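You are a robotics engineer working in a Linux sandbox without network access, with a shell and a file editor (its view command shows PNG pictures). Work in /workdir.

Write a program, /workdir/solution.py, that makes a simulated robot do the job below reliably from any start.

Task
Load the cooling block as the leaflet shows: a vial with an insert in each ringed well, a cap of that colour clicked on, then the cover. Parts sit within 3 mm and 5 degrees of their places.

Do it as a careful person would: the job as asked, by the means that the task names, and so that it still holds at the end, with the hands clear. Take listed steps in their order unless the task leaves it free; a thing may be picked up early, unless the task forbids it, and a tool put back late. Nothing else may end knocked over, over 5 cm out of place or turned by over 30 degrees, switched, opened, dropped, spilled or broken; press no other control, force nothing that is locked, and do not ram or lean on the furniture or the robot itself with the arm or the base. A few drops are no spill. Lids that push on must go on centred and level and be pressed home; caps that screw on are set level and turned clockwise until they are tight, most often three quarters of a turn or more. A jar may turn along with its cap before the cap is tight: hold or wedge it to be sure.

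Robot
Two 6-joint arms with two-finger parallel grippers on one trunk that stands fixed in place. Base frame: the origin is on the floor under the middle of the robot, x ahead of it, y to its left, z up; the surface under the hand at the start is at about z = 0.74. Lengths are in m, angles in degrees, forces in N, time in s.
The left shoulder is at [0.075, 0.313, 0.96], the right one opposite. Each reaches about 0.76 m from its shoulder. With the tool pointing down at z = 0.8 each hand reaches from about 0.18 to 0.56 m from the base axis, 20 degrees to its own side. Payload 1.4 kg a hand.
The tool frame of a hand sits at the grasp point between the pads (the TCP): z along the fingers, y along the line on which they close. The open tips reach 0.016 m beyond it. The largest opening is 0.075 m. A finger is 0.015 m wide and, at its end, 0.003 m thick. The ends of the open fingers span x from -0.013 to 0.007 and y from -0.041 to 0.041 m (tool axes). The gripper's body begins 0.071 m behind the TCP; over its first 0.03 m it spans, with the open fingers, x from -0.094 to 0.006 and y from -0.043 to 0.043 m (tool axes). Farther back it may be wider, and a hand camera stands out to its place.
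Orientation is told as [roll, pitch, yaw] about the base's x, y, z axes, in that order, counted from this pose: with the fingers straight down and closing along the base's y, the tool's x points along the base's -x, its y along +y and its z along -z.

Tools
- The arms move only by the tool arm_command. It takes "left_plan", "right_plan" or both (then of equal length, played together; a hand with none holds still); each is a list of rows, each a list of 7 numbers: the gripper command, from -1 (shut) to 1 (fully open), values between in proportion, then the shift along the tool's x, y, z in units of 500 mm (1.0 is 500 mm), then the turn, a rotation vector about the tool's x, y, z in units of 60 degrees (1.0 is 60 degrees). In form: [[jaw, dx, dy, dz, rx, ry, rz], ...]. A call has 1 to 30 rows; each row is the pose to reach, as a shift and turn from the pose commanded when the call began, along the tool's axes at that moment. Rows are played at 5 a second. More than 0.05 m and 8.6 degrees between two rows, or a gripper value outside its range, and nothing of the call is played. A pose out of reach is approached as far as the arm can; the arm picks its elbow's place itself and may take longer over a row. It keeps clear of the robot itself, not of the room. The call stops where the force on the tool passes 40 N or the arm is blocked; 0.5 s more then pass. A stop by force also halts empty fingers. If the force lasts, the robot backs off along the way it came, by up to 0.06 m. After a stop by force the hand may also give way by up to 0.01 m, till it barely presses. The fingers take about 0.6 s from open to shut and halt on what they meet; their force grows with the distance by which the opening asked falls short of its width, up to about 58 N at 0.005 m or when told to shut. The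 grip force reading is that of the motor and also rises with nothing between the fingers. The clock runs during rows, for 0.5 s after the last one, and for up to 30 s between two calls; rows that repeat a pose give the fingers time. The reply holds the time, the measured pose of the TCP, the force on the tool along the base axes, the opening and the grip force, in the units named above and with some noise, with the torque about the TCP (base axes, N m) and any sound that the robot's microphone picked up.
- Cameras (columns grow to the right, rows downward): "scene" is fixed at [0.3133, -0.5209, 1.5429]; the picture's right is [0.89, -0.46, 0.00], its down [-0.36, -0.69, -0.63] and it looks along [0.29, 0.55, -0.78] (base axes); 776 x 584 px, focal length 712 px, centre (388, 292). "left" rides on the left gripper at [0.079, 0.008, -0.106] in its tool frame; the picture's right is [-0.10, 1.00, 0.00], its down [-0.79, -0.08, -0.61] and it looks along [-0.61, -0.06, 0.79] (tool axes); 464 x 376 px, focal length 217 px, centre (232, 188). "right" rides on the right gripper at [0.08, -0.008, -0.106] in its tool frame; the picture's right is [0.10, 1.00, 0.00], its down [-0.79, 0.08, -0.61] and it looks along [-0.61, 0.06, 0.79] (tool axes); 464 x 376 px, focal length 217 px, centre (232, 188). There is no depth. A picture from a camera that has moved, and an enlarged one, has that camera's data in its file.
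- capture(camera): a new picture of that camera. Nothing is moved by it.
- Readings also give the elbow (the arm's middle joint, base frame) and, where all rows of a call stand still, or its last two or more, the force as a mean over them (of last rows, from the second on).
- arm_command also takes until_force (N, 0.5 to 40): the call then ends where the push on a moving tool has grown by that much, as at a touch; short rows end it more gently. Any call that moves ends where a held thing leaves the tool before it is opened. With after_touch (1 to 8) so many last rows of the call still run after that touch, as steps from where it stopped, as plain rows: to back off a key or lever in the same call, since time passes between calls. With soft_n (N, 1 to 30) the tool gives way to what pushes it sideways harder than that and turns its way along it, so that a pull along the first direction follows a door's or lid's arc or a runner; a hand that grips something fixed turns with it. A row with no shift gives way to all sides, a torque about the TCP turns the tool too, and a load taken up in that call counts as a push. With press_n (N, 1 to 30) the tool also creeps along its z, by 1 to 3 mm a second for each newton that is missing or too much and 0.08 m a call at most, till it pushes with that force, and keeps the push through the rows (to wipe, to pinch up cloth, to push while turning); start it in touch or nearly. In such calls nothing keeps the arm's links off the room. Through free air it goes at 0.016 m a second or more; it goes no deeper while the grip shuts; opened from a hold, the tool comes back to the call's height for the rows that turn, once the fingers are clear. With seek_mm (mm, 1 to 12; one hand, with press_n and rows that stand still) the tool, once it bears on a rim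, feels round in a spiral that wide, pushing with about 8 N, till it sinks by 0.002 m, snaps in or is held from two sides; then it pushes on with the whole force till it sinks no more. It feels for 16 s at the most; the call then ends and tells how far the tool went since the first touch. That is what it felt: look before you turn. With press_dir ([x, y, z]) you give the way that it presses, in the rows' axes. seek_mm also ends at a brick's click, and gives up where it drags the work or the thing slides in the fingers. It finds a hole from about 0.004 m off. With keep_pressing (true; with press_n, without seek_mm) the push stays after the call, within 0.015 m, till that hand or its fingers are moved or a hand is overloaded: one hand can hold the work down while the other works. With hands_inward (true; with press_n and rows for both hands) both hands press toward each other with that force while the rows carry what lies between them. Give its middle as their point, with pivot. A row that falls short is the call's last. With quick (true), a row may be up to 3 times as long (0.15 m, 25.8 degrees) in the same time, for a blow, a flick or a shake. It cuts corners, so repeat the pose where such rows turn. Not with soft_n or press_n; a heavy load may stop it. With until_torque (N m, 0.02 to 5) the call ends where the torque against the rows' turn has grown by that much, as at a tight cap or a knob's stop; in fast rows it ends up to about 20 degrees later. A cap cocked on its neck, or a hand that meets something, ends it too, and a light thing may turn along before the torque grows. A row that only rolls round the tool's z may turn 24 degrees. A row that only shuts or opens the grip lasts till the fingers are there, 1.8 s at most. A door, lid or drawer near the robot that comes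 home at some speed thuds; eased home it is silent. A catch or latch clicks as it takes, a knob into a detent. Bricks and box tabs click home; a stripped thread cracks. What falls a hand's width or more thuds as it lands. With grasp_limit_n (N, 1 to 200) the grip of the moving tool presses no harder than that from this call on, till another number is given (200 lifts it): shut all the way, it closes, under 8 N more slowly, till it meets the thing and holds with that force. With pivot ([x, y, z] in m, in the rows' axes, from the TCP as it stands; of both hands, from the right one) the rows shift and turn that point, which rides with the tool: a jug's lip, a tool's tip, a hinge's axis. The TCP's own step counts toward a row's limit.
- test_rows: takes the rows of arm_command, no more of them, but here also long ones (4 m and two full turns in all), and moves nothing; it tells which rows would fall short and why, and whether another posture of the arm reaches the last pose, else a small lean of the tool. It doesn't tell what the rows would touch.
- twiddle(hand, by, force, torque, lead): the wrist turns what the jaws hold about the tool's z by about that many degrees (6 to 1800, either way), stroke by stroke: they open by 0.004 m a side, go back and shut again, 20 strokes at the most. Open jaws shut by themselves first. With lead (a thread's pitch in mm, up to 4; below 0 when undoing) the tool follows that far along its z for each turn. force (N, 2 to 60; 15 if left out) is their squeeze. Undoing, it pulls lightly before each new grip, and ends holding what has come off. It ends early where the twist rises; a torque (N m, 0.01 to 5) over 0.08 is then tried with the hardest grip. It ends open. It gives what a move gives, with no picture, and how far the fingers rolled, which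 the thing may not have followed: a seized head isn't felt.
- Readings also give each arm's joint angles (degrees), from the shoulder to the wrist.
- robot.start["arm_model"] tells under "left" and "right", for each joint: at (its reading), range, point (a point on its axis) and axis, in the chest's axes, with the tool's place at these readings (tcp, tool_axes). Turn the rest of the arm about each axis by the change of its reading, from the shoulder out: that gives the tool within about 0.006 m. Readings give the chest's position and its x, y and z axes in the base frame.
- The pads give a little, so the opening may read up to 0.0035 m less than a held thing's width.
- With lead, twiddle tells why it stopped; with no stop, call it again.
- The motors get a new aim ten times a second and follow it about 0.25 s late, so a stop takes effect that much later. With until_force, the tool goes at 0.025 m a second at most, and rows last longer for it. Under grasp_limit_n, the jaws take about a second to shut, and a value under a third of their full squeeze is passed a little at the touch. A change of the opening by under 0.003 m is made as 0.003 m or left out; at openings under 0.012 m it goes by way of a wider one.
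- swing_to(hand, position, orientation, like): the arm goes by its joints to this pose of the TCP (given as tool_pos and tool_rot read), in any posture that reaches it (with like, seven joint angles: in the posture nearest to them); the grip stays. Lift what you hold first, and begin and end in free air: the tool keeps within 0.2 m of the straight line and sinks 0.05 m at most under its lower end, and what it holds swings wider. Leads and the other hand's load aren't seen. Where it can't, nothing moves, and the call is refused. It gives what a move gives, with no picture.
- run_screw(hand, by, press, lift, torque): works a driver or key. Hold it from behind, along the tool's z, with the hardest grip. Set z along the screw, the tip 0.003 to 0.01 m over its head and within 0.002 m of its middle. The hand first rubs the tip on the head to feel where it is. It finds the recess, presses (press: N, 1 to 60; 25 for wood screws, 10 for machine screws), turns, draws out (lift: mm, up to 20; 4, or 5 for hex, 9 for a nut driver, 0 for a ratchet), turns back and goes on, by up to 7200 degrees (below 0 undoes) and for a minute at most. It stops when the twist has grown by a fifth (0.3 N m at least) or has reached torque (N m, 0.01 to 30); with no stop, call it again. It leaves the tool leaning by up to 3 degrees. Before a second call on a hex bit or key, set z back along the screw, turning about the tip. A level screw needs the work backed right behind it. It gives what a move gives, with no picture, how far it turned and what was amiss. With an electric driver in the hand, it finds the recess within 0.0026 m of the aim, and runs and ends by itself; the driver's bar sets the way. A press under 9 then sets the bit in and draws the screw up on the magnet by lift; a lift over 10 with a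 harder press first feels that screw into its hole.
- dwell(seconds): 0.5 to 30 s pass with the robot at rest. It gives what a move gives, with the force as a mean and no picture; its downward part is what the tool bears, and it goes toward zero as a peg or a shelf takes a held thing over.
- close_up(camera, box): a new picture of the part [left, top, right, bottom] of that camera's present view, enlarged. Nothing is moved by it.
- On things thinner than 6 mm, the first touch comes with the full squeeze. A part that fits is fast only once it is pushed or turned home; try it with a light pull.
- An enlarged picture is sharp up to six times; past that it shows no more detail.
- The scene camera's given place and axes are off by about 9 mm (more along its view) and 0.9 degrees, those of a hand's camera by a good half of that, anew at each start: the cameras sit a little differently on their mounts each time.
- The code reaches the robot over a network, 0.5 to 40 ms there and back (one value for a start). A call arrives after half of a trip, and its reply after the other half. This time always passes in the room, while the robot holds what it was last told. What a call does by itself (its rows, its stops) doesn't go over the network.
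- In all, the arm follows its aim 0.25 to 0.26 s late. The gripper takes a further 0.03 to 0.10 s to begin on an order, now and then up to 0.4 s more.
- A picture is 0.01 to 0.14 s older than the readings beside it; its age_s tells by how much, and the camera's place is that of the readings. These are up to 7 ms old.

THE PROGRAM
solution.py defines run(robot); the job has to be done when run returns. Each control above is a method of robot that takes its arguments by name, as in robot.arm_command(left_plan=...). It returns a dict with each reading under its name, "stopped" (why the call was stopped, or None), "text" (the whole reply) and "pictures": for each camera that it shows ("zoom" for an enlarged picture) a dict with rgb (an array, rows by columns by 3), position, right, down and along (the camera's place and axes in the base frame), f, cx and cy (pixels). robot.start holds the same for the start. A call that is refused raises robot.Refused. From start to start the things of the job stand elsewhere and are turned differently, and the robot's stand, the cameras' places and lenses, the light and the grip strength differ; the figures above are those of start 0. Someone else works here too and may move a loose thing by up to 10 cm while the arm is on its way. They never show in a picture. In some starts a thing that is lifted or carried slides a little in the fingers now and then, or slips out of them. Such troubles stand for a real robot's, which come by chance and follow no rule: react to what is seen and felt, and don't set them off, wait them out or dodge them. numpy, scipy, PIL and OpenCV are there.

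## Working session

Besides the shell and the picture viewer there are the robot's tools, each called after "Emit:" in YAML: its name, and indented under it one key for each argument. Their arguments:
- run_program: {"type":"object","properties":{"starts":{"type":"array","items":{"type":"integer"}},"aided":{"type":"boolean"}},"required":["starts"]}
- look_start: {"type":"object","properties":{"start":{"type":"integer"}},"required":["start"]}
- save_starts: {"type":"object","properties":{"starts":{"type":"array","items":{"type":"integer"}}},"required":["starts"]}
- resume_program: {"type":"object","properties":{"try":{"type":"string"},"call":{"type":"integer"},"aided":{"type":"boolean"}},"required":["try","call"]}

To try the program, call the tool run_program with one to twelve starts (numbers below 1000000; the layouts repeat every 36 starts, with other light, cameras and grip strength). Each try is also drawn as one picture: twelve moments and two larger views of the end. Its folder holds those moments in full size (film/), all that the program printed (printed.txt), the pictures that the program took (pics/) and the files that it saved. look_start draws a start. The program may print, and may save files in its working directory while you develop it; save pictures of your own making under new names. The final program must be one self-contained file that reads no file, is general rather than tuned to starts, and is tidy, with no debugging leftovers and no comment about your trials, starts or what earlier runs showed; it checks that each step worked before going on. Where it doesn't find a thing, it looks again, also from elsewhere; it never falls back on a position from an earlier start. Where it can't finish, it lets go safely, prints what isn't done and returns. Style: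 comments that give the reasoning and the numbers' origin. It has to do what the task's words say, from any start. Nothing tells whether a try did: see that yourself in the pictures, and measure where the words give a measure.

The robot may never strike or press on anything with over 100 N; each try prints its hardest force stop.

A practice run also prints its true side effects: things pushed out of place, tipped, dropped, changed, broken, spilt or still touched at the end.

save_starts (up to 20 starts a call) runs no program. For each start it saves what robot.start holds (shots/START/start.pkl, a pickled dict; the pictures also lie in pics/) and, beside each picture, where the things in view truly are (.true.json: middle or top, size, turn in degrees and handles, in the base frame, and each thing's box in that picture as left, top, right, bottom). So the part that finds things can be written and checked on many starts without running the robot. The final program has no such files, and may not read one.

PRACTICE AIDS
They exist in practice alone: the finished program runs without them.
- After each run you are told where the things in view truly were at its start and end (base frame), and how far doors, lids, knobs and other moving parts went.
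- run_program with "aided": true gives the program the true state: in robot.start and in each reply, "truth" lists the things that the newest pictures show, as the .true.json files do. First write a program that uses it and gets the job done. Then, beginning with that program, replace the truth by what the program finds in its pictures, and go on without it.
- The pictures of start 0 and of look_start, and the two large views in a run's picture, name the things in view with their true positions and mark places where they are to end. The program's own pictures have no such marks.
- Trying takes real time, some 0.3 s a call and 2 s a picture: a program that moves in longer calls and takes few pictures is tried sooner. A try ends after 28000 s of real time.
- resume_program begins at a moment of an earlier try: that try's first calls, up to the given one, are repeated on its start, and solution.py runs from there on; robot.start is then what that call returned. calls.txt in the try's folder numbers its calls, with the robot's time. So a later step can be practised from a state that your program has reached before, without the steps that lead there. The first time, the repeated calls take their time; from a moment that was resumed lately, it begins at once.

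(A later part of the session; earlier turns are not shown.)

```bash
cd /workdir && cat src/g_parts.py src/h_bench.py
```

```text
# ---------------------------------------------------------------- the small parts

def has_colour(rgb, colour, strictness=1.0):
    """Where a picture has a part's colour; less strictly, also where shade or sheen dulls it."""
    if colour == "black":
        return rgb.max(-1) < 50 / strictness
    if colour == "grey":
        high, low = rgb.max(-1).astype(float), rgb.min(-1).astype(float)
        return (high - low < (0.24 - 0.1 * strictness) * high) & (high > 110 * strictness)
    if colour == "amber":  # glass mirrors the blue board towards its edges, which turns it a pale rose
        return coloured(rgb, "amber", 0.18) | (coloured(rgb, "rose", 0.1) & ~coloured(rgb, "rose", 0.45))
    return coloured(rgb, colour, strictness * {"red": 0.35, "yellow": 0.2, "green": 0.34}[colour])


def part_mask(view, kind, near):
    """The patches of a picture that have a kind's colour and aren't far too large for it."""
    scale = view.pixels_per_metre(near)
    rgb = display(view.light)
    mask = has_colour(rgb, kind.colour).astype(np.uint8)
    if kind.colour == "grey":  # mat and table are nearly grey too, but an insert is paler or greyer than its ground
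        brush = np.ones((int(16 * MM * scale) | 1,) * 2, np.uint8)
        paler, greyer = (cv2.morphologyEx(v, cv2.MORPH_TOPHAT, brush) for v in (rgb.min(2), rgb.min(2) / (rgb.max(2) + 1)))
        mask &= (paler > 20) | (greyer > 0.09)
    mask = cv2.morphologyEx(mask, cv2.MORPH_CLOSE, np.ones((3, 3)))
    _, labels, stats, _ = cv2.connectedComponentsWithStats(mask)
    area = stats[:, cv2.CC_STAT_AREA] / scale ** 2 / (2 * kind.radius * max(kind.length, 2 * kind.radius))
    return mask * ((area > 0.04) & (area < 5))[labels]


def axis_frame(axis, foot):
    return pose(turn(turn_between(UP, axis) if axis[2] > -0.999 else [np.pi, 0, 0]), foot)


class Kind:
    """A kind of part: a solid of revolution, given by its radius at each height. Sizes are given in mm.

    grip_height is where on its axis the pads take it, force how hard, depth how far the hand
    takes its foot past the rim of its place, eye_radius that of the septum or bore in its top.
    """

    def __init__(self, name, colour, profile, grip_height=0.0, force=0.0, depth=0.0, eye_radius=0.0):
        self.name, self.colour, self.force = name, colour, force
        self.heights, self.radii = np.array(profile).T * MM
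        self.length, self.radius = self.heights[-1], self.radii.max()
        self.grip_height, self.depth, self.eye_radius = grip_height * MM, depth * MM, eye_radius * MM
        self.topples_at = np.arctan2(self.radii[0], self.length / 2)

    def radius_at(self, h):
        return np.interp(h, self.heights, self.radii, left=0, right=0)

    def surface(self, spacing, inset=0.0):
        """Rings of points on its side, in its own frame."""
        h = np.linspace(inset, self.length - inset, int(self.length / spacing) + 2)
        return ((self.radius_at(h) - inset)[:, None, None] * circle(8) + h[:, None, None] * UP).reshape(-1, 3)


# Each is taken high enough for the fingertips to stay above what it goes into. A well is 18 mm
# deep; a cap needs about 15 N to snap on, so its grip must hold more than that by friction.
VIAL = Kind("vial", "amber", [(0, 6.8), (0.7, 7.35), (33, 7.35), (35.5, 6.7), (38, 5.4), (39.5, 5.4), (41, 6.15),
                              (43.5, 6.15), (45, 5.5)], grip_height=28, force=20, depth=17)
INSERT = Kind("insert", "grey", [(0, 2.4), (4, 3.95), (41, 3.95)], grip_height=36, force=20, depth=28, eye_radius=2.9)
CAPS = {colour: Kind(colour + " cap", colour, [(0, 7.8), (8, 7.8), (9, 7.0)], grip_height=6, force=40, depth=7.5,
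                     eye_radius=3.1) for colour in CAP_COLOURS}
STOCK = {VIAL: 3, INSERT: 3, **{cap: 1 for cap in CAPS.values()}}


class Part:
    """One part; its frame has the origin in the middle of its foot and z along its axis."""

    def __init__(self, kind, T, bench):
        self.kind, self.T, self.bench = kind, T, bench

    @property
    def axis(self):
        return self.T[:3, 2]

    @property
    def upright(self):
        return self.axis[2] > np.cos(20 * DEG)

    def at(self, height):
        return self.T[:3, 3] + height * self.axis

    @property
    def middle(self):
        return self.at(self.kind.length / 2)

    @property
    def top(self):
        return self.at(self.kind.length)

    def hull(self):
        return self.kind.surface(20 * MM)

    def rim_heights(self):
        """The heights of the lowest and the highest point of its foot."""
        hull = self.hull()
        z = apply(self.T, hull[hull[:, 2] < MM])[:, 2]
        return z.min(), z.max()

    def squared(self, foot):
        """The nearest pose in which it stands fit for its place, with its foot here."""
        return pose(turn(turn_between(self.axis, UP)) @ self.T[:3, :3], foot)

    def looks(self, light):
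        rgb = display(light)
        return 0.3 * has_colour(rgb, self.kind.colour) + 0.7 * has_colour(rgb, self.kind.colour, 0.45)

    def outline(self, T, view):
        kind = self.kind
        eye = apply(inverse(T), view.eye)
        # the two lines where the rays graze its side
        h = np.arange(0.6 * MM, kind.length - 0.3 * MM, 0.8 * MM)
        r = kind.radius_at(h)
        slope = (kind.radius_at(h + 0.1 * MM) - r) / (0.1 * MM)
        cosine = (r + slope * (eye[2] - h)) / max(norm(eye[:2]), 1e-6)
        grazed = np.abs(cosine) < 1
        h, r, slope = (np.tile(v[grazed], 2)[:, None] for v in (h, r, slope))
        angle = bearing(eye) + np.outer([-1, 1], np.arccos(cosine[grazed])).ravel()
        spokes = np.c_[np.cos(angle), np.sin(angle), 0 * angle]
        rows = [np.c_[r * spokes + h * UP, UP + slope * spokes, spokes - slope * UP]]
        # the arcs of its rims where one face is seen and the next is not
        spokes = circle(int(kind.radius / (0.14 * MM)))
        corners = np.c_[np.r_[0, kind.radii, 0], np.r_[0, kind.heights, kind.length]]
        faces = unit(np.diff(corners, axis=0))[:, ::-1] * [1, -1]
        for (radius, height), below, above in zip(corners[1:], faces, faces[1:]):
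            rim = radius * spokes + height * UP
            below, above = (n[0] * spokes + n[1] * UP for n in (below, above))
            turns = ((eye - rim) * below).sum(1) * ((eye - rim) * above).sum(1) < 0
            rows.append(np.c_[rim, np.cross(UP, spokes), unit(below + above)][turns])
        rows = np.concatenate(rows)
        # of these, only what doesn't lie before or behind the part itself
        beside = rows[:, :3] + 0.1 * MM * rows[:, 6:]
        rays = beside[:, None] + np.linspace(-1, 1, 61)[:, None] * kind.length * unit(eye - beside)[:, None]
        rows = rows[~(np.linalg.norm(rays[..., :2], axis=2) < kind.radius_at(rays[..., 2])).any(1)]
        # the near edge of the hole in its top; on the far side the hole's wall has the part's own colour
        if kind.eye_radius and unit(eye - kind.length * UP)[2] > 0.25:
            rows = np.r_[rows, np.c_[kind.eye_radius * spokes + kind.length * UP, np.cross(UP, spokes), -spokes][spokes @ eye > 0]]
        points = apply(T, rows[:, :3])
        points[:, 2] = np.maximum(points[:, 2], points[:, 2].min(initial=np.inf) + 1.5 * MM)  # what it rests on doesn't hide it
        rows = rows[~self.bench.covered(points, view.eye)]
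        return apply(T, rows[:, :3]), rows[:, 3:6] @ T[:3, :3].T, rows[:, 6:] @ T[:3, :3].T

    def fit(self, views, loose=1.0, height=0.5 * MM):
        """Fits the part to these views as it rests on something whose height is known so well."""
        shifts = np.array([2 * MM * loose, 2 * MM * loose, height])
        if abs(self.axis[2]) > 0.7:
            freedom = motions(np.eye(3), shifts, [0.7 * DEG, 0.7 * DEG, 0])
        else:  # it can slope only where its ends lie on different things
            slope = 6 * DEG * (np.ptp(self.bench.ground(np.array([self.at(0), self.top]))) > 0)
            freedom = motions(turn(UP * bearing(self.axis)), shifts, [0, slope, 7 * DEG])
        return fit_outline(self, self.T, views, freedom, self.middle, 4.5 * MM * loose)

    def refit(self, view, height):
        """Fits the part to one view; with more freedom if it doesn't show quite where it was."""
        moved = copy.copy(self)
        for loose in (0.7, 2.5, 0.7):
            fit = moved.fit([view], loose, height * max(loose, 1))
            moved.T = fit.T
            if fit.share > 0.75 and loose < 1:
                break
        return fit

    def fit_held(self, views, tool):
        """Fits the part as the pads hold it; with more freedom if it seems to have slid along them."""
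        best = Fit(self.T, [0], [999])
        for slide in (1, 3, 1):
            shifts, turns = np.array([1.5 * slide, 0.6, 1.5 * slide]) * MM, np.array([1, 2 * slide ** 1.5, 1]) * DEG
            fit = fit_outline(self, best.T, views, motions(tool[:3, :3], shifts, turns), self.at(self.kind.grip_height),
                              4 * MM * slide)
            if fit.evidence > best.evidence + 4:
                best = fit
            if slide == 1 and best.share > 0.85:
                break
        return best

    def reversed(self):
        return Part(self.kind, axis_frame(-self.axis, self.top), self.bench)

    def prism(self):
        """The room it takes, as seen from above."""
        r, along = self.kind.radius, flat(self.axis) * self.kind.length / 2
        top = max(self.at(0)[2], self.top[2]) + r * norm(flat(self.axis))
        if abs(self.axis[2]) > 0.7:
            return Prism(self.middle, bearing(along), [norm(along), 0], top, r)
        return Prism(self.middle, bearing(along), [norm(along), r], top)

# ---------------------------------------------------------------- the bench

class Prism:
    """A rectangle with rounded corners that stands on the table and has a level top."""

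    def __init__(self, middle, yaw, half, top, radius=0.0):
        self.frame = pose(turn(UP * yaw), flat(middle))
        self.half, self.top, self.radius = np.array(half), top, radius

    def beside(self, points):
        """Level distance from its side; below zero inside."""
        d = np.abs((points[..., :2] - self.frame[:2, 3]) @ self.frame[:2, :2]) - self.half
        return np.linalg.norm(np.maximum(d, 0), axis=-1) + np.minimum(d.max(-1), 0) - self.radius

    def gap(self, points):
        return np.maximum(self.beside(points), points[..., 2] - self.top)


BOARD_TOP_Z = TABLE_Z + 8 * MM
LEAFLET_LEAN = 24 * DEG  # it stands behind the block and the board, and leans back at least so far
HOLE_FLOOR_Z = BOARD_TOP_Z  # in the board's rails and in the block's wells alike


class Board:
    """The blue board; its frame lies on the plate's top, with x along the rails."""

    # Middle (y), half sizes, foot and top of the plate, the vials' rail and the inserts' rail.
    BOXES = np.array([[0, 67.4, 65.4, -8, 0], [36, 59.7, 13, 0, 14], [-8, 56.4, 9.5, 0, 16]]) * MM
    HOLES = {VIAL: np.array([[x, 36, 0] for x in (-45, 0, 45)]) * MM,
             INSERT: np.array([[x, -8, 0] for x in (-45, 0, 45)]) * MM}

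    def __init__(self, T):
        self.T = T

    def prisms(self, T=None):
        T = self.T if T is None else T
        return [Prism(apply(T, np.array([0, y, 0])), bearing(T[:3, 0]), [a, b], T[2, 3] + top)
                for y, a, b, _, top in self.BOXES]

    @staticmethod
    def looks(light):
        return coloured(display(light), "blue", 0.22).astype(float)

    def outline(self, T, view):
        eye, edges = apply(inverse(T), view.eye), []
        for y, a, b, foot, top in self.BOXES:
            corners = np.array([[a, y - b, 0], [a, y + b, 0], [-a, y + b, 0], [-a, y - b, 0]])
            for start, end in zip(corners, np.roll(corners, -1, axis=0)):
                out = unit(np.cross(end - start, UP))
                faces_eye = unit(eye - start) @ out
                if faces_eye > 0:
                    edges.append((start + foot * UP, end + foot * UP, out - UP))
                if faces_eye > 0.15 or (faces_eye <= 0 and foot < 0):  # a rail's far edge hardly shows
                    edges.append((start + top * UP, end + top * UP, out + UP))
        points, tangents, outward = straight_edges(T, edges, 3 * MM)
        seen = ~covered_by(self.prisms(T)[1:], points + 0.3 * MM * outward, view.eye)
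        return points[seen], tangents[seen], outward[seen]


def covered_by(prisms, points, eye):
    """Which points lie under or behind one of these prisms, seen from the eye."""
    hidden = np.zeros(points.shape[:-1], bool)
    for prism in prisms:
        rise = np.maximum(prism.top - points[..., 2:], 0) / np.maximum(eye[2] - points[..., 2:], 1e-3)
        for share in (0.5, 1.0):
            hidden |= (rise[..., 0] > 0) & (prism.beside(points + share * rise * (eye - points)) < 0)
    return hidden


def find_board(views, middle, half):
    """The blue board near middle, from its outline in these views; or None."""
    step = 1.0 * MM
    image, places = views[0].from_above(np.r_[middle[:2], BOARD_TOP_Z], half, step)
    blue = cv2.morphologyEx(coloured(image, "blue", 0.25).astype(np.uint8), cv2.MORPH_OPEN, np.ones((5, 5)))
    best, best_score = None, 0.35
    for contour in cv2.findContours(blue, cv2.RETR_EXTERNAL, cv2.CHAIN_APPROX_SIMPLE)[0]:
        (u, v), sides, angle = cv2.minAreaRect(contour)
        if min(sides) * step < 0.122 or max(sides) * step > 0.152:
            continue
        for quarter in range(4):
            T = pose(turn(UP * (angle + 90 * quarter) * DEG), places[0, 0] + np.array([u, v, 0]) * step)
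            freedom = motions(np.eye(3), [3 * MM, 3 * MM, 0], [0, 0, 2 * DEG])
            T = fit_outline(Board(T), T, views, freedom, T[:3, 3], 7 * MM).T
            score = np.mean([seen_from(Board(T), view)[1] for view in views])
            if score > best_score:
                best, best_score = Board(T), score
    return best


def seen_from(board, view):
    """The camera's pose that lays the board's outline on the picture, and how well it lies."""
    freedom = motions(np.eye(3), [1.2 * MM, 1.2 * MM, 0.8 * MM], [0.25 * DEG] * 3)
    fit = fit_outline(board, board.T, [view], freedom, view.eye + 0.13 * view.camera[:3, 2], 3 * MM)
    return board.T @ inverse(fit.T) @ view.camera, fit.share


class Bench:
    """What is known of the things on the table."""

    def __init__(self):
        self.block = None
        self.rings = {}  # for each colour, the number of the well that it rings
        self.board = None
        self.parts = []
        self.wall_x = np.inf

    def block_prisms(self):
        middle, yaw = self.block[:3, 3], bearing(self.block[:3, 0])
        return [Prism(middle, yaw, [71 * MM, 50 * MM], TABLE_Z + 8 * MM), Prism(middle, yaw, [64 * MM, 43 * MM], BLOCK_TOP_Z)]

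    def fixtures(self):
        return self.block_prisms() + (self.board.prisms() if self.board else [])

    def clearance(self, points, without=()):
        """The least gap between each set of points and all that stands on the table.

        A brush with the top of something heavy does no harm, so that gap counts more.
        """
        wall = (self.wall_x - points[..., 0]) * np.cos(LEAFLET_LEAN) + (points[..., 2] - TABLE_Z) * np.sin(LEAFLET_LEAN)
        gap = np.minimum(3 * (points[..., 2] - TABLE_Z), wall)
        for prism in self.fixtures():
            gap = np.minimum(gap, np.maximum(prism.beside(points), 3 * (points[..., 2] - prism.top)))
        for part in self.parts:
            if part not in without:
                gap = np.minimum(gap, part.prism().gap(points))
        return gap.min(-1)

    def before_leaflet(self, points):
        """The leaflet's drawings would pass for the things themselves."""
        return points[..., 0] < self.wall_x + 15 * MM

    def covered(self, points, eye):
        return covered_by(self.fixtures(), points, eye)

    def ground(self, points, radius=0.0):
        """The height of what a thing with a foot of this radius would rest on at these places."""
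        z = np.full(points.shape[:-1], TABLE_Z)
        for prism in self.fixtures():
            z = np.where(prism.beside(points) < radius, np.maximum(z, prism.top), z)
        return z

    def holes(self, kind):
        """The feet of the holes that take this kind of part."""
        feet = [apply(self.block, WELLS)] if kind in (VIAL, INSERT) else []
        if self.board and kind in Board.HOLES:
            feet.append(apply(self.board.T, Board.HOLES[kind]))
        return flat(np.concatenate(feet + [np.zeros((0, 3))])) + HOLE_FLOOR_Z * UP

    def postures(self, kind, places):
        """The ways a part can rest with its middle over these places: its axis, and its feet."""
        holes = self.holes(kind)[:, None] + np.r_[[0 * UP], 1.5 * MM * circle(6)]
        yield UP, np.r_[holes.reshape(-1, 3), flat(places) + self.ground(places, kind.radius / 2)[:, None] * UP]
        for axis in circle(24)[:12]:
            ends = places[:, None] + np.array([[-0.3], [0], [0.3]]) * kind.length * axis
            z = self.ground(ends).max(1) + kind.radius
            yield axis, flat(places) + z[:, None] * UP - kind.length / 2 * axis

    def search(self, kind, views, middle, half, count):
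        """Up to count parts of a kind near middle, by how their bodies cover that colour in all views."""
        masks = [np.dstack([part_mask(view, kind, middle), 1 - view.hidden]).astype(np.float32) for view in views]
        for mask, view in zip(masks, views):
            for ring in apply(self.block, WELLS[list(self.rings.values()), None] + 12 * MM * circle(12)):
                mask[..., 0] *= kind is VIAL or 1 - view.shadow(ring)  # a ring would pass for a cap
            for part in self.parts:
                mask[..., 0] *= part.kind is not kind or 1 - view.shadow(apply(part.T, kind.surface(8 * MM, -1.5 * MM)))
        g = np.arange(-half, half, 2 * MM)
        grid = flat(middle) + np.stack(np.meshgrid(g, g, [0.0]), -1)[:, :, 0]
        near = np.zeros(grid.shape[:2], bool)
        for height in {kind.radius, kind.length / 2}:
            points = grid + (self.ground(grid)[..., None] + height) * UP
            near |= sum(sample(cv2.dilate(mask, np.ones((5, 5))), view.project(points))[..., 0] > 0.5
                        for mask, view in zip(masks, views)) >= min(len(views), 2)
        near &= self.before_leaflet(grid)
        if kind is INSERT:  # the block's own grey would pass for one
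            near &= self.block_prisms()[0].beside(grid) > 4 * MM
        blinds = self.fixtures()[1:]

        def cover(points, blinds):
            """The shares of these points that are seen, and seen in colour."""
            seen = hits = 0
            for mask, view in zip(masks, views):
                hit, valid = np.moveaxis(sample(mask, view.project(points)), -1, 0)
                valid = valid * ~covered_by(blinds, points, view.eye)
                seen, hits = seen + valid.mean(1) / len(views), hits + (hit * valid).mean(1) / len(views)
            return seen, hits

        body = kind.surface(8 * MM, 0.8 * MM)
        halo = np.c_[body[:, :2] * 2.0, kind.length / 2 + (body[:, 2] - kind.length / 2) * 1.5]
        guesses = []
        for axis, feet in self.postures(kind, grid[near][:6000]):
            R = axis_frame(axis, 0 * UP)[:3, :3]
            if len(feet):
                seen, hits = cover(feet[:, None] + body[::3] @ R.T, blinds if axis is UP else [])
                share = hits / (seen + 0.03)
                guesses += [pose(R, feet[k]) for k in np.argsort(-share)[:250] if share[k] > 0.35]
        found, guesses = [], np.array(guesses)
        for _ in range(count + 3):
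            if not len(guesses) or len(found) == count:
                break
            (seen, hits), (around, spill) = (cover(shape @ guesses[:, :3, :3].swapaxes(1, 2) + guesses[:, None, :3, 3], blinds)
                                             for shape in (body, halo))
            score = hits / (seen + 0.05) - 0.7 * spill / (around + 0.05)
            if score.max() < 0.38:
                break
            # The outline decides between standing and lying there, and which end is which.
            middles = guesses[:, :3, 3] + kind.length / 2 * guesses[:, :3, 2]
            rivals = (np.linalg.norm(middles - middles[score.argmax()], axis=1) < 12 * MM) & (score > score.max() - 0.35)
            standing = guesses[:, 2, 2] > 0.5
            parts = [Part(kind, guesses[group][score[group].argmax()], self)
                     for group in (rivals & standing, rivals & ~standing) if group.any()]
            parts += [part.reversed() for part in parts if not part.upright or kind is not INSERT]
            # Each view is fitted on its own for that, since the cameras' places may disagree by millimetres.
            fits = [[part.fit([view], 1.5) for view in views] for part in parts]
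            k = np.argmax([sum(fit.evidence for fit in row) for row in fits])
            best = parts[k].fit(views)
            if sum(fit.agree.sum() for fit in fits[k]) > 0.6 * max(sum(fit.visible.sum() for fit in fits[k]), 40):
                found.append(Part(kind, best.T, self))
            guesses, score = guesses[~rivals], score[~rivals]
            for mask, view in zip(masks, views):
                mask[..., 0] *= 1 - view.shadow(apply(best.T, kind.surface(8 * MM, -1.0 * MM)))
            guesses = guesses[score > 0.2]
        return found
```

```bash
cd /workdir && cat src/h_cover.py src/i_grasps.py
```

```text
# ---------------------------------------------------------------- the cover

KNOB = Kind("knob", "black", [(0, 8.8), (18, 8.8)])
COVER = Kind("cover", None, [(0, 8.8), (71, 8.8)], grip_height=62.5, force=30, depth=18)  # the hand meets only the knob


class Cover(Part):
    """The clear cover, with x along its length."""

    HALF, HEIGHT, WALL = np.array([68, 47]) * MM, 53 * MM, 3 * MM
    looks = None

    def __init__(self, T, bench):
        super().__init__(COVER, T, bench)

    def corners(self, inset=0.0):
        return np.c_[(self.HALF - inset) * [[1, -1], [1, 1], [-1, 1], [-1, -1]], np.zeros(4)]

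    def hull(self):
        return np.r_[self.corners(), self.corners() + self.HEIGHT * UP]

    def squared(self, foot):
        yaw = bearing(self.T[:3, 0])
        return pose(turn(UP * (yaw + wrap(bearing(self.bench.block[:3, 0]) - yaw, np.pi))), foot)

    def knob(self, T=None):
        return Part(KNOB, (self.T if T is None else T) @ pose(np.eye(3), self.HEIGHT * UP), self.bench)

    def outline(self, T, view):
        """The walls' outer and inner edges both show; with the outer ones alone it could be fitted a wall off."""
        eye, edges = apply(inverse(T), view.eye), []
        for inset in (0, self.WALL):
            top, corners = (self.HEIGHT - inset) * UP, self.corners(inset)
            for start, end in zip(corners, np.roll(corners, -1, axis=0)):
                out = unit(np.cross(end - start, UP))
                edges.append((start + top, end + top, out + UP))
                if not inset:
                    edges.append((start, start + top, start))
                if inset or (eye - start) @ out > 0:
                    edges.append((start, end, out - UP))
        knob = self.knob(T)
        return tuple(np.r_[a, b[::2]] for a, b in zip(straight_edges(T, edges, 3 * MM), knob.outline(knob.T, view)))

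    def prism(self):
        return Prism(self.T[:3, 3], bearing(self.T[:3, 0]), self.HALF + 3 * MM, apply(self.T, self.hull())[:, 2].max())

    def fit_from(self, T, views, spread):
        """One fit from T. It is turned about its knob, whose place is known best."""
        freedom = motions(np.eye(3), spread[:3], spread[3:])
        return fit_outline(self, T, views, freedom, self.knob(T).middle, 2 * spread[0] + 0.1 * spread[3:].max())

    def fit(self, views, loose=1.0, height=1.5 * MM):
        """The best of several fits from round about, since its many parallel edges mislead a single one."""
        spread = np.r_[1.5 * MM * loose, 1.5 * MM * loose, height, [1.2 * DEG * loose] * 3]
        best = self.fit_from(self.T, views, spread)
        for k, x in enumerate(np.random.default_rng(0).normal(size=(12, 6))):
            start = nudged(self.T, x * spread, self.knob().middle) if k < 8 else nudged(best.T, 0.4 * x * spread)
            best = max(best, self.fit_from(start, views, 0.7 * spread), key=lambda fit: fit.evidence)
        return best

    def fit_held(self, views, tool):
        fit = self.fit(views, 0.8)
        return fit if fit.share > 0.6 else max(fit, self.fit(views, 2.5, 4 * MM), key=lambda fit: fit.evidence)


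def find_cover(views, middle, half, bench):
    """The cover near middle; or None. Its knob is what all views show as black at the same height."""
    step, dark = 1.0 * MM, []
    for view in views:
        image, places = view.from_above(np.r_[middle[:2], TABLE_Z + 69 * MM], half, step)
        grey = cv2.GaussianBlur(image.max(2), (0, 0), 2)
        around = cv2.morphologyEx(grey, cv2.MORPH_CLOSE, cv2.getStructuringElement(cv2.MORPH_ELLIPSE, (27, 27)))
        spot = cv2.GaussianBlur(1 - (grey + 10.0) / (around + 10.0), (0, 0), 3)
        dark.append(np.where(view.shows(view.project(places)), spot, np.nan))
    seen = (~np.isnan(dark)).sum(0)
    dark = np.where(seen >= min(len(views), 2), np.fmin.reduce(dark), 0)
    dark *= (bench.block_prisms()[0].beside(places) > 30 * MM) & bench.before_leaflet(places)
    peaks = np.argwhere((dark == ndimage.maximum_filter(dark, 25)) & (dark > 0.2))
    for v, u in sorted(peaks, key=lambda at: -dark[tuple(at)])[:3]:
        knob = Cover(pose(np.eye(3), places[v, u] - 62 * MM * UP), bench).knob()
        for view in views:  # one at a time, as the cameras' places disagree by some millimetres
            freedom = motions(np.eye(3), [2.5 * MM, 2.5 * MM, 0], [2 * DEG, 2 * DEG, 0])
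            foot = fit_outline(knob, knob.T, [view], freedom, knob.middle, 6 * MM).T[:3, 3] - Cover.HEIGHT * UP
            cover, spread = Cover(np.eye(4), bench), np.r_[[1.5 * MM] * 3, 2.5 * DEG, 2.5 * DEG, 4 * DEG]
            cover.T = max((cover.fit_from(pose(turn(UP * yaw * DEG), foot), [view], spread) for yaw in range(0, 180, 12)),
                          key=lambda fit: fit.evidence).T
            fit = cover.fit([view], 1.5)
            if fit.share > 0.68 and fit.agree.sum() > 200:
                return Cover(fit.T, bench)
    return None

# ---------------------------------------------------------------- choosing grasps

# Spots between the pads (x, z in mm) to lay on a part's axis, and what speaks against each.
# The last two lie near the tip's corners, for thin parts that lie on the table.
PAD_SPOTS = {(1, 13): 0.0, (3.5, 13): 1.0, (0, 10): 1.5, (-4, 14): 1.0, (3, 14): 1.5}
# At about 28 degrees of lean the fingers are narrowest about a standing part, the camera sees
# its foot and the arm reaches the far wells. Beyond the limits the hand's body meets the table.
BEST_LEAN, LEAST_LEAN, MOST_LEAN = 28 * DEG, -47 * DEG, 56 * DEG
# To press with 16 N at 35 degrees of lean, the aim must lead by 20 degrees; there the robot takes the arm for blocked.
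PRESSING_LEANS = np.array([34, 39, 42]) * DEG


def lean_of(tool):
    return np.arctan2(tool[:3, 2] @ np.cross(tool[:3, 1], UP), -tool[2, 2])


def azimuth_of(tool):
    return bearing(tool[:3, 1]) - np.pi / 2


def holding(grip, axis, foot, azimuth):
    """The tool's pose, turned towards azimuth, that gives a held part this axis and foot."""
    R = basis(axis, heading(azimuth + np.pi / 2)) @ basis(grip[:3, 2], np.array([0.0, 1.0, 0.0])).T
    return pose(R, foot - R @ grip[:3, 3])


def by_its_ends(grip):
    return abs(grip[1, 2]) > 0.7


class Grasp:
    """A way to take a part: the hand's azimuth and lean, the jaws' spare opening, and the spot on the pads.

    A part that lies at the limit of the reach may be met at a skew; the closing jaws turn it square.
    """

    def __init__(self, part, azimuth, lean, spare, spot, skew, cost):
        self.part, self.axes, self.skew, self.cost = part, leaning(azimuth, lean), skew, cost
        self.pad = np.array([spot[0], 0, spot[1]]) * MM
        self.ends = abs(self.axes[:, 1] @ part.axis) > 0.7
        kind = part.kind
        height = kind.grip_height if part.axis[2] > -0.7 else kind.length - kind.grip_height
        self.width, self.height = (kind.length, kind.length / 2) if self.ends else (2 * kind.radius, height)
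        self.opening = self.width + spare + 22 * MM * np.tan(abs(skew))

    @property
    def tool(self):
        """The tool's pose, for the part as it is now known to be."""
        axis, side = self.part.axis, self.axes[:, 1]
        along = (side @ axis) * axis
        R = turn(UP * self.skew) @ turn(turn_between(side, unit(along if self.ends else side - along))) @ self.axes
        return pose(R, self.part.at(self.height) - R @ self.pad)

    def grip_at(self, tool):
        """The part's pose in the tool's axes once the jaws have closed there, and have centred it."""
        grip = inverse(tool) @ nudged(self.part.T, np.r_[0 * UP, self.skew * UP], self.part.at(self.height))
        grip[1, 3] -= apply(grip, self.height * UP)[1]
        return grip

    @property
    def grip(self):
        return self.grip_at(self.tool)

    def gap(self):
        return self.part.bench.clearance(apply(self.tool, hand_points(self.opening)), without=[self.part])


def grasps_for(arm, part):
    """The grasps on a part that keep clear of everything else."""
    natural = bearing(part.middle - arm.shoulder)
    if abs(part.axis[2]) > 0.7:
        ways, spots = [(swing * DEG, 0.0) for swing in range(-100, 101, 10)], list(PAD_SPOTS)[:2]
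        leans = (10, 20, 24, 28, 32, 36, 40, 44, 48) if part.axis[2] > 0 else (-35, 35, 45)
    else:  # across it, or by its ends where it lies too close along something
        swings, spots = wrap(bearing(part.axis) - natural + np.arange(4) * np.pi / 2), list(PAD_SPOTS)
        ways = [(swing, 0.0) for swing in swings] + [(swing, -np.sign(swing) * 18 * DEG) for swing in swings[::2]]
        leans = (-35, -20, 0, 20, 28, 35, 40, 45)
    grasps = [Grasp(part, natural + swing, lean * DEG, spare * MM, spot, skew,
                    (abs(swing) / 60 + abs(lean * DEG - BEST_LEAN) / 12 + abs(skew) / 6) / DEG + (10 - spare) / 3 + PAD_SPOTS[spot])
              for swing, skew in ways if abs(swing + skew) < 108 * DEG for lean in leans for spot in spots for spare in (10, 6)]
    hands = {opening: hand_points(opening) for opening in {grasp.opening for grasp in grasps}}
    gaps = part.bench.clearance(np.array([apply(grasp.tool, hands[grasp.opening]) for grasp in grasps]), without=[part])
    for grasp, gap in zip(grasps, gaps):
        grasp.cost += np.interp(gap / MM, [-1, 0, 2, 4.5], [30, 7, 2.5, 0])  # a few times the arm's scatter is room enough
    return [grasp for grasp, gap in zip(grasps, gaps) if gap > -1 * MM]


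def depth_for(part, tool, grip):
    """How far a held part can go in before the fingertips meet the rim."""
    if part.kind not in (VIAL, INSERT):
        return part.kind.depth
    hand = hand_points(2 * part.kind.radius)
    tips = apply(tool, hand[hand[:, 2] > 0])[:, 2].min()
    return min(part.kind.depth, tips - (tool @ grip)[2, 3] - 1.5 * MM)


def way_in(arm, part, grip, mouth, host, strain):
    """A pose of the tool that holds the part at its place's mouth, and can take it in from there; or None.

    The hand keeps near the arm's own direction, which leaves room for the other hand to watch, and the
    elbow stays well bent: stretched, the arm scatters twice as much. Strains 1 and 2 ask less of both.
    """
    natural = bearing(mouth - arm.shoulder)
    if part.kind is COVER:
        tools = [part.squared(mouth) @ pose(turn(UP * half), 0 * UP) @ inverse(grip) for half in (0, np.pi)]
        tools = [T for T in tools if abs(wrap(azimuth_of(T) - natural - 10 * DEG)) < (30, 55, 62)[strain] * DEG]
    else:
        swings = [] if by_its_ends(grip) else (5, -5, 15, -15, -30, -45, -60)
        tools = [holding(grip, UP, mouth, natural + swing * DEG) for swing in swings]
    hand = hand_points(2 * part.kind.radius + 8 * MM)
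    for T in tools:
        if not (12 - 2 * strain) * DEG < lean_of(T) < (PRESSING_LEANS[strain] if part.kind in CAPS.values() else MOST_LEAN):
            return None
        depth = depth_for(part, T, grip)
        gap = part.bench.clearance(apply(T, hand) - depth * UP, without=[part, host])
        if depth > 0.4 * part.kind.depth and gap > 2 * MM and arm.reaches(T, (36, 25, 14)[strain] * DEG, CLEAR_Z - mouth[2]):
            return T
    return None


def ways_down(arm, part, grip, lean, spot):
    """Ranked poses of the tool that set a held part down at a spot.

    The best stand it up; it may be let go at a slant from which it rights itself. The next lay it
    across the arm's direction, where it can be taken from either end. The last keeps the hand's lean.
    """
    kind, natural = part.kind, bearing(spot - arm.shoulder)
    ways = [(2, pose(leaning(natural, lean), spot))]
    if kind is COVER:
        ways += [(0, part.squared(spot) @ pose(turn(UP * half), 0 * UP) @ inverse(grip)) for half in (0, np.pi)]
    elif not by_its_ends(grip):
        swings = [natural + swing * DEG for swing in (0, -30, 30, -60, 60, -85, 85)]
        goals = [(0, azimuth, np.pi / 2 + share * kind.topples_at) for share in (0, 0.2, -0.2, 0.4, -0.4)
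                 for azimuth in swings if kind.topples_at > 10 * DEG]
        goals += [(1, azimuth, end + slant * DEG) for slant in (0, 10, -10) for azimuth in swings[-2:] for end in (0, np.pi)]
        ways += [(rank, holding(grip, np.cos(rise) * heading(azimuth) + np.sin(rise) * UP, spot, azimuth))
                 for rank, azimuth, rise in goals]
    for rank, T in ways:
        if LEAST_LEAN < lean_of(T) < MOST_LEAN:
            body = apply(T @ grip, part.hull())
            yield rank, shifted(T, spot - flat(body.mean(0)) - body[:, 2].min() * UP)


def way_down(arm, part, grip, lean, spots, worst=2):
    """The best of these ways, up to this rank, that is in reach and keeps clear of other things; or None."""
    hand = hand_points((part.kind.length if by_its_ends(grip) else 2 * part.kind.radius) + 10 * MM)
    ways = [way for spot in spots for way in ways_down(arm, part, grip, lean, spot)]
    # Among equals, those come last that bring the wrist over towards the other arm.
    for rank, T in sorted(ways, key=lambda way: (way[0], (wrist_of(way[1]) - way[1][:3, 3])[1] / arm.shoulder[1] < -0.2)):
        points = np.r_[apply(T, hand), apply(T @ grip, part.hull())]
        tips_clear = points[:, 2].min() > TABLE_Z - (2 if rank < 2 else 20) * MM  # it falls by what they lack
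        points[:, 2] = np.maximum(points[:, 2], TABLE_Z + 5 * MM)
        if rank <= worst and tips_clear and part.bench.clearance(points, without=[part]) > 10 * MM and arm.reaches(T):
            return T
    return None
```

```bash
cd /workdir && cat src/j_lookout.py
```

```text
# ---------------------------------------------------------------- finding things

# Middles of the patches that are searched, from the block: ahead, and towards the side where the thing is laid out.
# Each search covers 0.3 m square.
SEARCH_PLACES = ((0, 0.2), (-0.07, 0.13), (-0.07, 0.28), (0.03, 0.02), (0.04, 0.3), (-0.2, 0.14), (-0.18, -0.08),
                 (-0.2, 0.36), (0, -0.17))


class Lookout:
    """The two hands as cameras, and what they have found."""

    def __init__(self, robot):
        self.robot = robot
        self.left, self.right = Arm(robot, "left"), Arm(robot, "right")
        self.bench = Bench()
        self.loaded = {}  # for each colour, the parts that are in its well, from the bottom up
        self.watcher = None  # the arm that is parked to watch the block

    def log(self, *a):
        pass

    def other(self, arm):
        return self.right if arm is self.left else self.left

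    def beside_block(self, x, y):
        return flat(self.bench.block[:3, 3]) + [x, y, TABLE_Z]

    # -- placing the cameras

    def visit(self, arm, point, swing, lean):
        """Swings the TCP to a point, turned by swing from the arm's own direction and leaning as the reach needs."""
        for more in (0, 5, 10, 15, 20):
            T = pose(leaning(bearing(point - arm.shoulder) + swing * DEG, (lean + more) * DEG), point)
            if arm.joints_for(T) is not None:
                self.make_room(arm, T)
                try:
                    self.leave_for(arm, T)
                    return True
                except self.robot.Refused:
                    break
        return False

    def leave_for(self, arm, T):
        if arm is self.watcher:
            self.watcher = None
        arm.rise()
        arm.swing(T)

    def park(self, arm):
        """High up before its own shoulder, out of the way."""
        self.leave_for(arm, pose(leaning(0, 15 * DEG), [0.36, 1.1 * arm.shoulder[1], 0.96]))

    def make_room(self, arm, T):
        """Parks the other arm if this one would come near it at T; the wrists' motors stand far out."""
        other, hand = self.other(arm).tool, hand_points(FULL_OPENING)[::6]
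        hands = np.linalg.norm(apply(T, hand)[:, None] - apply(other, hand), axis=2).min()
        if hands < 0.08 or norm(wrist_of(T) - wrist_of(other)) < 0.29:
            self.park(self.other(arm))

    def watch(self, arm):
        """Parks a hand low beside the block, where it sees the wells from another side than the working hand."""
        if self.watcher is not arm:
            side = np.sign(arm.shoulder[1])
            T = pose(leaning(-side * 35 * DEG, 33 * DEG), self.beside_block(-0.153, side * 0.116) + 0.106 * UP)
            self.make_room(arm, T)
            self.leave_for(arm, T)
            arm.set_jaws(FULL_OPENING)  # clears its camera's view
            self.sight(arm)
            self.watcher = arm

    def views_of(self, arm, middle, half):
        """Pictures of a place from three sides."""
        ahead = heading(bearing(middle - arm.shoulder))
        views = []
        for side in (0, -1, 1):
            point = middle + 0.17 * UP - 0.02 * ahead + side * 0.06 * np.cross(UP, ahead)
            if self.visit(arm, point, -25 * side, 3) or self.visit(arm, point - 0.06 * ahead, -20 * side, 10):
                views.append(self.look(arm, middle, half))
        return views

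    def look(self, arm, point, half):
        """A close-up in which what either hand covers is marked as hidden."""
        view = arm.look(point, half)
        self.other(arm).hide_hand(view, self.other(arm).tool)
        return view

    # -- the block and the arms' errors

    def spot_block(self, arm, about):
        """Looks down from high up till the block's wells and its three rings show.

        Gives its pose and rings, and the view with the camera's pose as that block shows it.
        """
        side = np.sign(arm.shoulder[1])
        for x, y in ((-0.07, 0.12), (-0.09, 0.0), (-0.05, 0.22), (-0.15, 0.05)):
            point = np.array([about[0] + x, about[1] + side * y, 0.95])
            for across in (-0.12, 0.0, -0.24) if self.visit(arm, point, 5 * side, 5) else ():
                middle = np.array([point[0] + 0.08, point[1] + side * across, BLOCK_TOP_Z])
                view = self.look(arm, middle, 0.16)
                found = find_block(view, middle, 0.16)
                if found:
                    block, spots, wells = found
                    arm.trust(view, camera_from_spots(view, spots, wells, block))
                    view = self.look(arm, block[:3, 3], 0.09)
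                    camera = register(view, block, slack=6 * MM)
                    if camera is not None:
                        view.camera = camera
                        rings = ring_colours(view, block)
                        if len(set(rings.values())) == 3:
                            return block, rings, view
                    arm.bias = np.eye(4)
        raise Trouble("the block with its three rings wasn't found")

    def sight(self, arm):
        """One sighting of the block for the arm's error model; tells whether there was one."""
        block, rings = self.bench.block, self.bench.rings
        for half in (0.09, 0.13) if arm.sightings else (0.13, 0.1, 0.17):
            view = self.look(arm, block[:3, 3], half)
            found = find_block(view, block[:3, 3], 0.16) if len(arm.sightings) < 4 else None
            if found:  # the model may still miss by more than a well's pitch
                view.camera = camera_from_spots(view, found[1], found[2] * np.sign(found[0][:3, 0] @ block[:3, 0]), block)
            view.camera = self.registered(view, 6 * MM)
            if view.camera is not None:
                arm.learn(view.q, view.camera)
                if len(arm.sightings) < 4:
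                    arm.cast = arm.cast * colour_cast(view, block)
                return True
        self.log("no sighting", arm.side)
        return False

    def registered(self, view, slack):
        """The true pose of a view's camera as the block shows it; None if the block doesn't show where it should."""
        bench, first, hidden = self.bench, view.camera, view.hidden
        for part in bench.parts + [arm.held for arm in (self.left, self.right) if arm.held]:
            if part.kind is not COVER:
                view.hide(apply(part.T, part.hull()), 1.0 * MM)
        view.camera = camera = register(view, bench.block, bench.rings.values(), slack)
        agree = camera is not None and rings_agree(view, bench.block, bench.rings)
        view.camera, view.hidden = first, hidden
        return camera if agree else None

    def find_fingers(self, arm):
        """Finds where the fingertips truly are before the camera; tells whether they showed."""
        view = arm.look(apply(arm.tool, np.array([0, 0, 8 * MM])), 0.052)
        view.camera, view.hidden[:] = arm.mount, 0
        freedom = motions(np.eye(3), [5 * MM] * 3, [0, 0, 0.4 * DEG])
        fit = fit_outline(Fingers(arm.width), np.eye(4), [view], freedom, np.zeros(3), 11 * MM)
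        self.log("fingers", arm.side, fit.share, difference(fit.T, np.eye(4)) * 1000)
        if fit.share > 0.7:
            arm.seat = inverse(fit.T) @ arm.mount
        return fit.share > 0.7

    def calibrate(self, arm, stances):
        """Shows the arm the block from several stances, coming lower as its errors become known."""
        fingers = False
        for offset, swing, lean in stances:
            point = self.bench.block[:3, 3] + offset
            point[2] = max(point[2], 0.93 - 0.04 * len(arm.sightings))
            if self.visit(arm, point, swing, lean):
                self.sight(arm)
                fingers = fingers or (lean > 20 and self.find_fingers(arm))  # leaning, they show against the leaflet
        if len(arm.sightings) < 3 or not fingers:
            raise Trouble(f"the {arm.side} hand's true place couldn't be measured")

    def get_bearings(self):
        """Finds the block, and measures both arms against it."""
        bench = self.bench
        for arm in (self.right, self.left):
            arm.sightings, arm.errors = [], 0 * arm.errors
        self.park(self.right)
        bench.block, bench.rings, view = self.spot_block(self.left, (0.51, 0.0))  # the middle of what both arms reach
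        self.left.learn(view.q, view.camera)
        self.calibrate(self.left, [((-0.05, 0.06, 0.12), 0, 20), ((-0.03, 0, 0.08), -15, 32), ((-0.03, 0.03, 0.08), 25, 28),
                                   ((-0.18, 0.12, 0.08), 0, 20), ((0, 0.22, 0.08), -45, 25), ((-0.05, 0.2, 0.16), -25, 5)])
        bench.block = self.left.rebase() @ bench.block
        bench.wall_x = bench.block[0, 3] + 0.095
        self.log("block", bench.block[:3, 3] * 1000, bearing(bench.block[:3, 0]) / DEG, len(self.left.sightings))
        self.calibrate(self.right, [((-0.1, -0.1, 0.18), 0, 10), ((-0.08, -0.07, 0.13), 0, 25), ((-0.05, -0.17, 0.14), 25, 10),
                                    ((-0.03, 0, 0.1), -15, 34), ((-0.08, -0.05, 0.1), 20, 30)])

    def follow_block(self, arm):
        """Makes sure of the block's place; if it has been moved, what stands in it has gone with it."""
        bench = self.bench
        self.watch(arm)
        if self.registered(self.look(arm, bench.block[:3, 3], 0.09), 3 * MM) is not None:
            return
        block, rings, view = self.spot_block(arm, bench.block[:3, 3])
        block = arm.camera_at(view.q)[0] @ inverse(view.camera) @ block
        turned = 0 if rings == bench.rings else np.pi  # its frame may have come out the other way round
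        block = pose(turn(UP * (bearing(block[:3, 0]) + turned)), flat(block[:3, 3]) + BLOCK_TOP_Z * UP)
        self.log("block moved", difference(block, bench.block) * 1000)
        for part in sum(self.loaded.values(), []):
            part.T = block @ inverse(bench.block) @ part.T
        bench.block, arm.bias = block, np.eye(4)

    def look_both(self, arm, point, half):
        """Close-ups of a point over the block from both hands, each placed by the wells that it shows."""
        views, placed = [], 0
        for camera_arm in (arm, self.other(arm)):
            view = self.look(camera_arm, point, half)
            camera = self.registered(view, 3 * MM)
            if camera is None:
                camera = self.registered(view, 7 * MM)
            if camera is not None:
                camera_arm.trust(view, camera)
                placed += 1
            else:
                self.log("no registration", camera_arm.side)
            views.append(view)
        if not placed:
            raise Trouble("the block isn't where it was")
        return views

    # -- the loose things

    def loose(self, kind):
        return [part for part in self.bench.parts if part.kind is kind and part not in sum(self.loaded.values(), [])]

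    def anchor(self, arm, view, point):
        """Places a view of a point on or beside the board by the board's outline; tells whether that showed."""
        board = self.bench.board
        if not board or board.prisms()[0].beside(point) > 30 * MM:
            return False
        freedom = motions(np.eye(3), [3 * MM, 3 * MM, 1.5 * MM], [0.3 * DEG, 0.3 * DEG, 1.2 * DEG])
        fit = fit_outline(board, board.T, [view], freedom, board.T[:3, 3], 9 * MM)
        self.log("board", fit.share, fit.visible, difference(fit.T, board.T) * 1000)
        if fit.share < 0.5 or fit.agree.sum() < 40:
            return False
        arm.trust(view, board.T @ inverse(fit.T) @ view.camera)
        return True

    def forget_board(self):
        """Strikes out the board and all that was noted on it."""
        bench = self.bench
        if bench.board:
            plate, bench.board = bench.board.prisms()[0], None
            bench.parts = [part for part in bench.parts if part.kind is COVER or plate.beside(part.middle) > 0]

    def survey(self, middle):
        """Looks for the missing small parts round middle. If the board is there, all on and near it is noted anew."""
        bench, half = self.bench, 0.15
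        views = self.views_of(self.left, middle, half + 0.02)
        if not views:
            return
        board = find_board(views, middle, half + 0.01)
        if board:
            self.forget_board()
            bench.board = board
        if not bench.board:  # without its rails, nothing on it could be told or reached safely
            return
        for view in views:
            camera, share = seen_from(board, view) if board else (None, 0)
            camera = camera if share > 0.5 else self.registered(view, 5 * MM)
            view.camera = view.camera if camera is None else camera
        for kind, count in STOCK.items():
            for part in self.loose(kind):
                if board and np.abs(part.middle - middle)[:2].max() < half - 0.02:
                    bench.parts.remove(part)
            missing = count - sum(part.kind is kind for part in bench.parts)
            bench.parts += bench.search(kind, views, middle, half, missing) if missing > 0 else []
        self.log("survey", middle, bool(board), [(p.kind.name, round(p.axis[2], 1), p.middle.round(3).tolist())
                                                 for kind in STOCK for p in self.loose(kind)])

    def survey_for_cover(self, middle):
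        views = self.views_of(self.right, middle + 0.04 * UP, 0.19)
        cover = find_cover(views, middle, 0.17, self.bench) if views else None
        self.bench.parts += [cover] if cover else []
        self.log("cover", middle, cover and (cover.T[:3, 3] * 1000, bearing(cover.T[:3, 0]) / DEG, np.arccos(cover.axis[2]) / DEG))

    def find(self, kind, last_seen=None):
        """The loose parts of a kind. If there is none, the table is searched from the likeliest place outwards."""
        bench = self.bench
        # The small parts are laid out to the block's left and the cover to its right; either may have been moved.
        side, survey = (-1, self.survey_for_cover) if kind is COVER else (1, self.survey)
        places = [self.beside_block(x, side * y) for x, y in SEARCH_PLACES]
        for middle in places:
            if kind is not COVER and not bench.board:
                survey(middle)
        if last_seen is not None:
            survey(flat(last_seen) + TABLE_Z * UP)
        for middle in places:
            if not self.loose(kind):
                survey(middle)
        if not self.loose(kind):
            raise Trouble(f"no {kind.name} was found")
        return self.loose(kind)
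```

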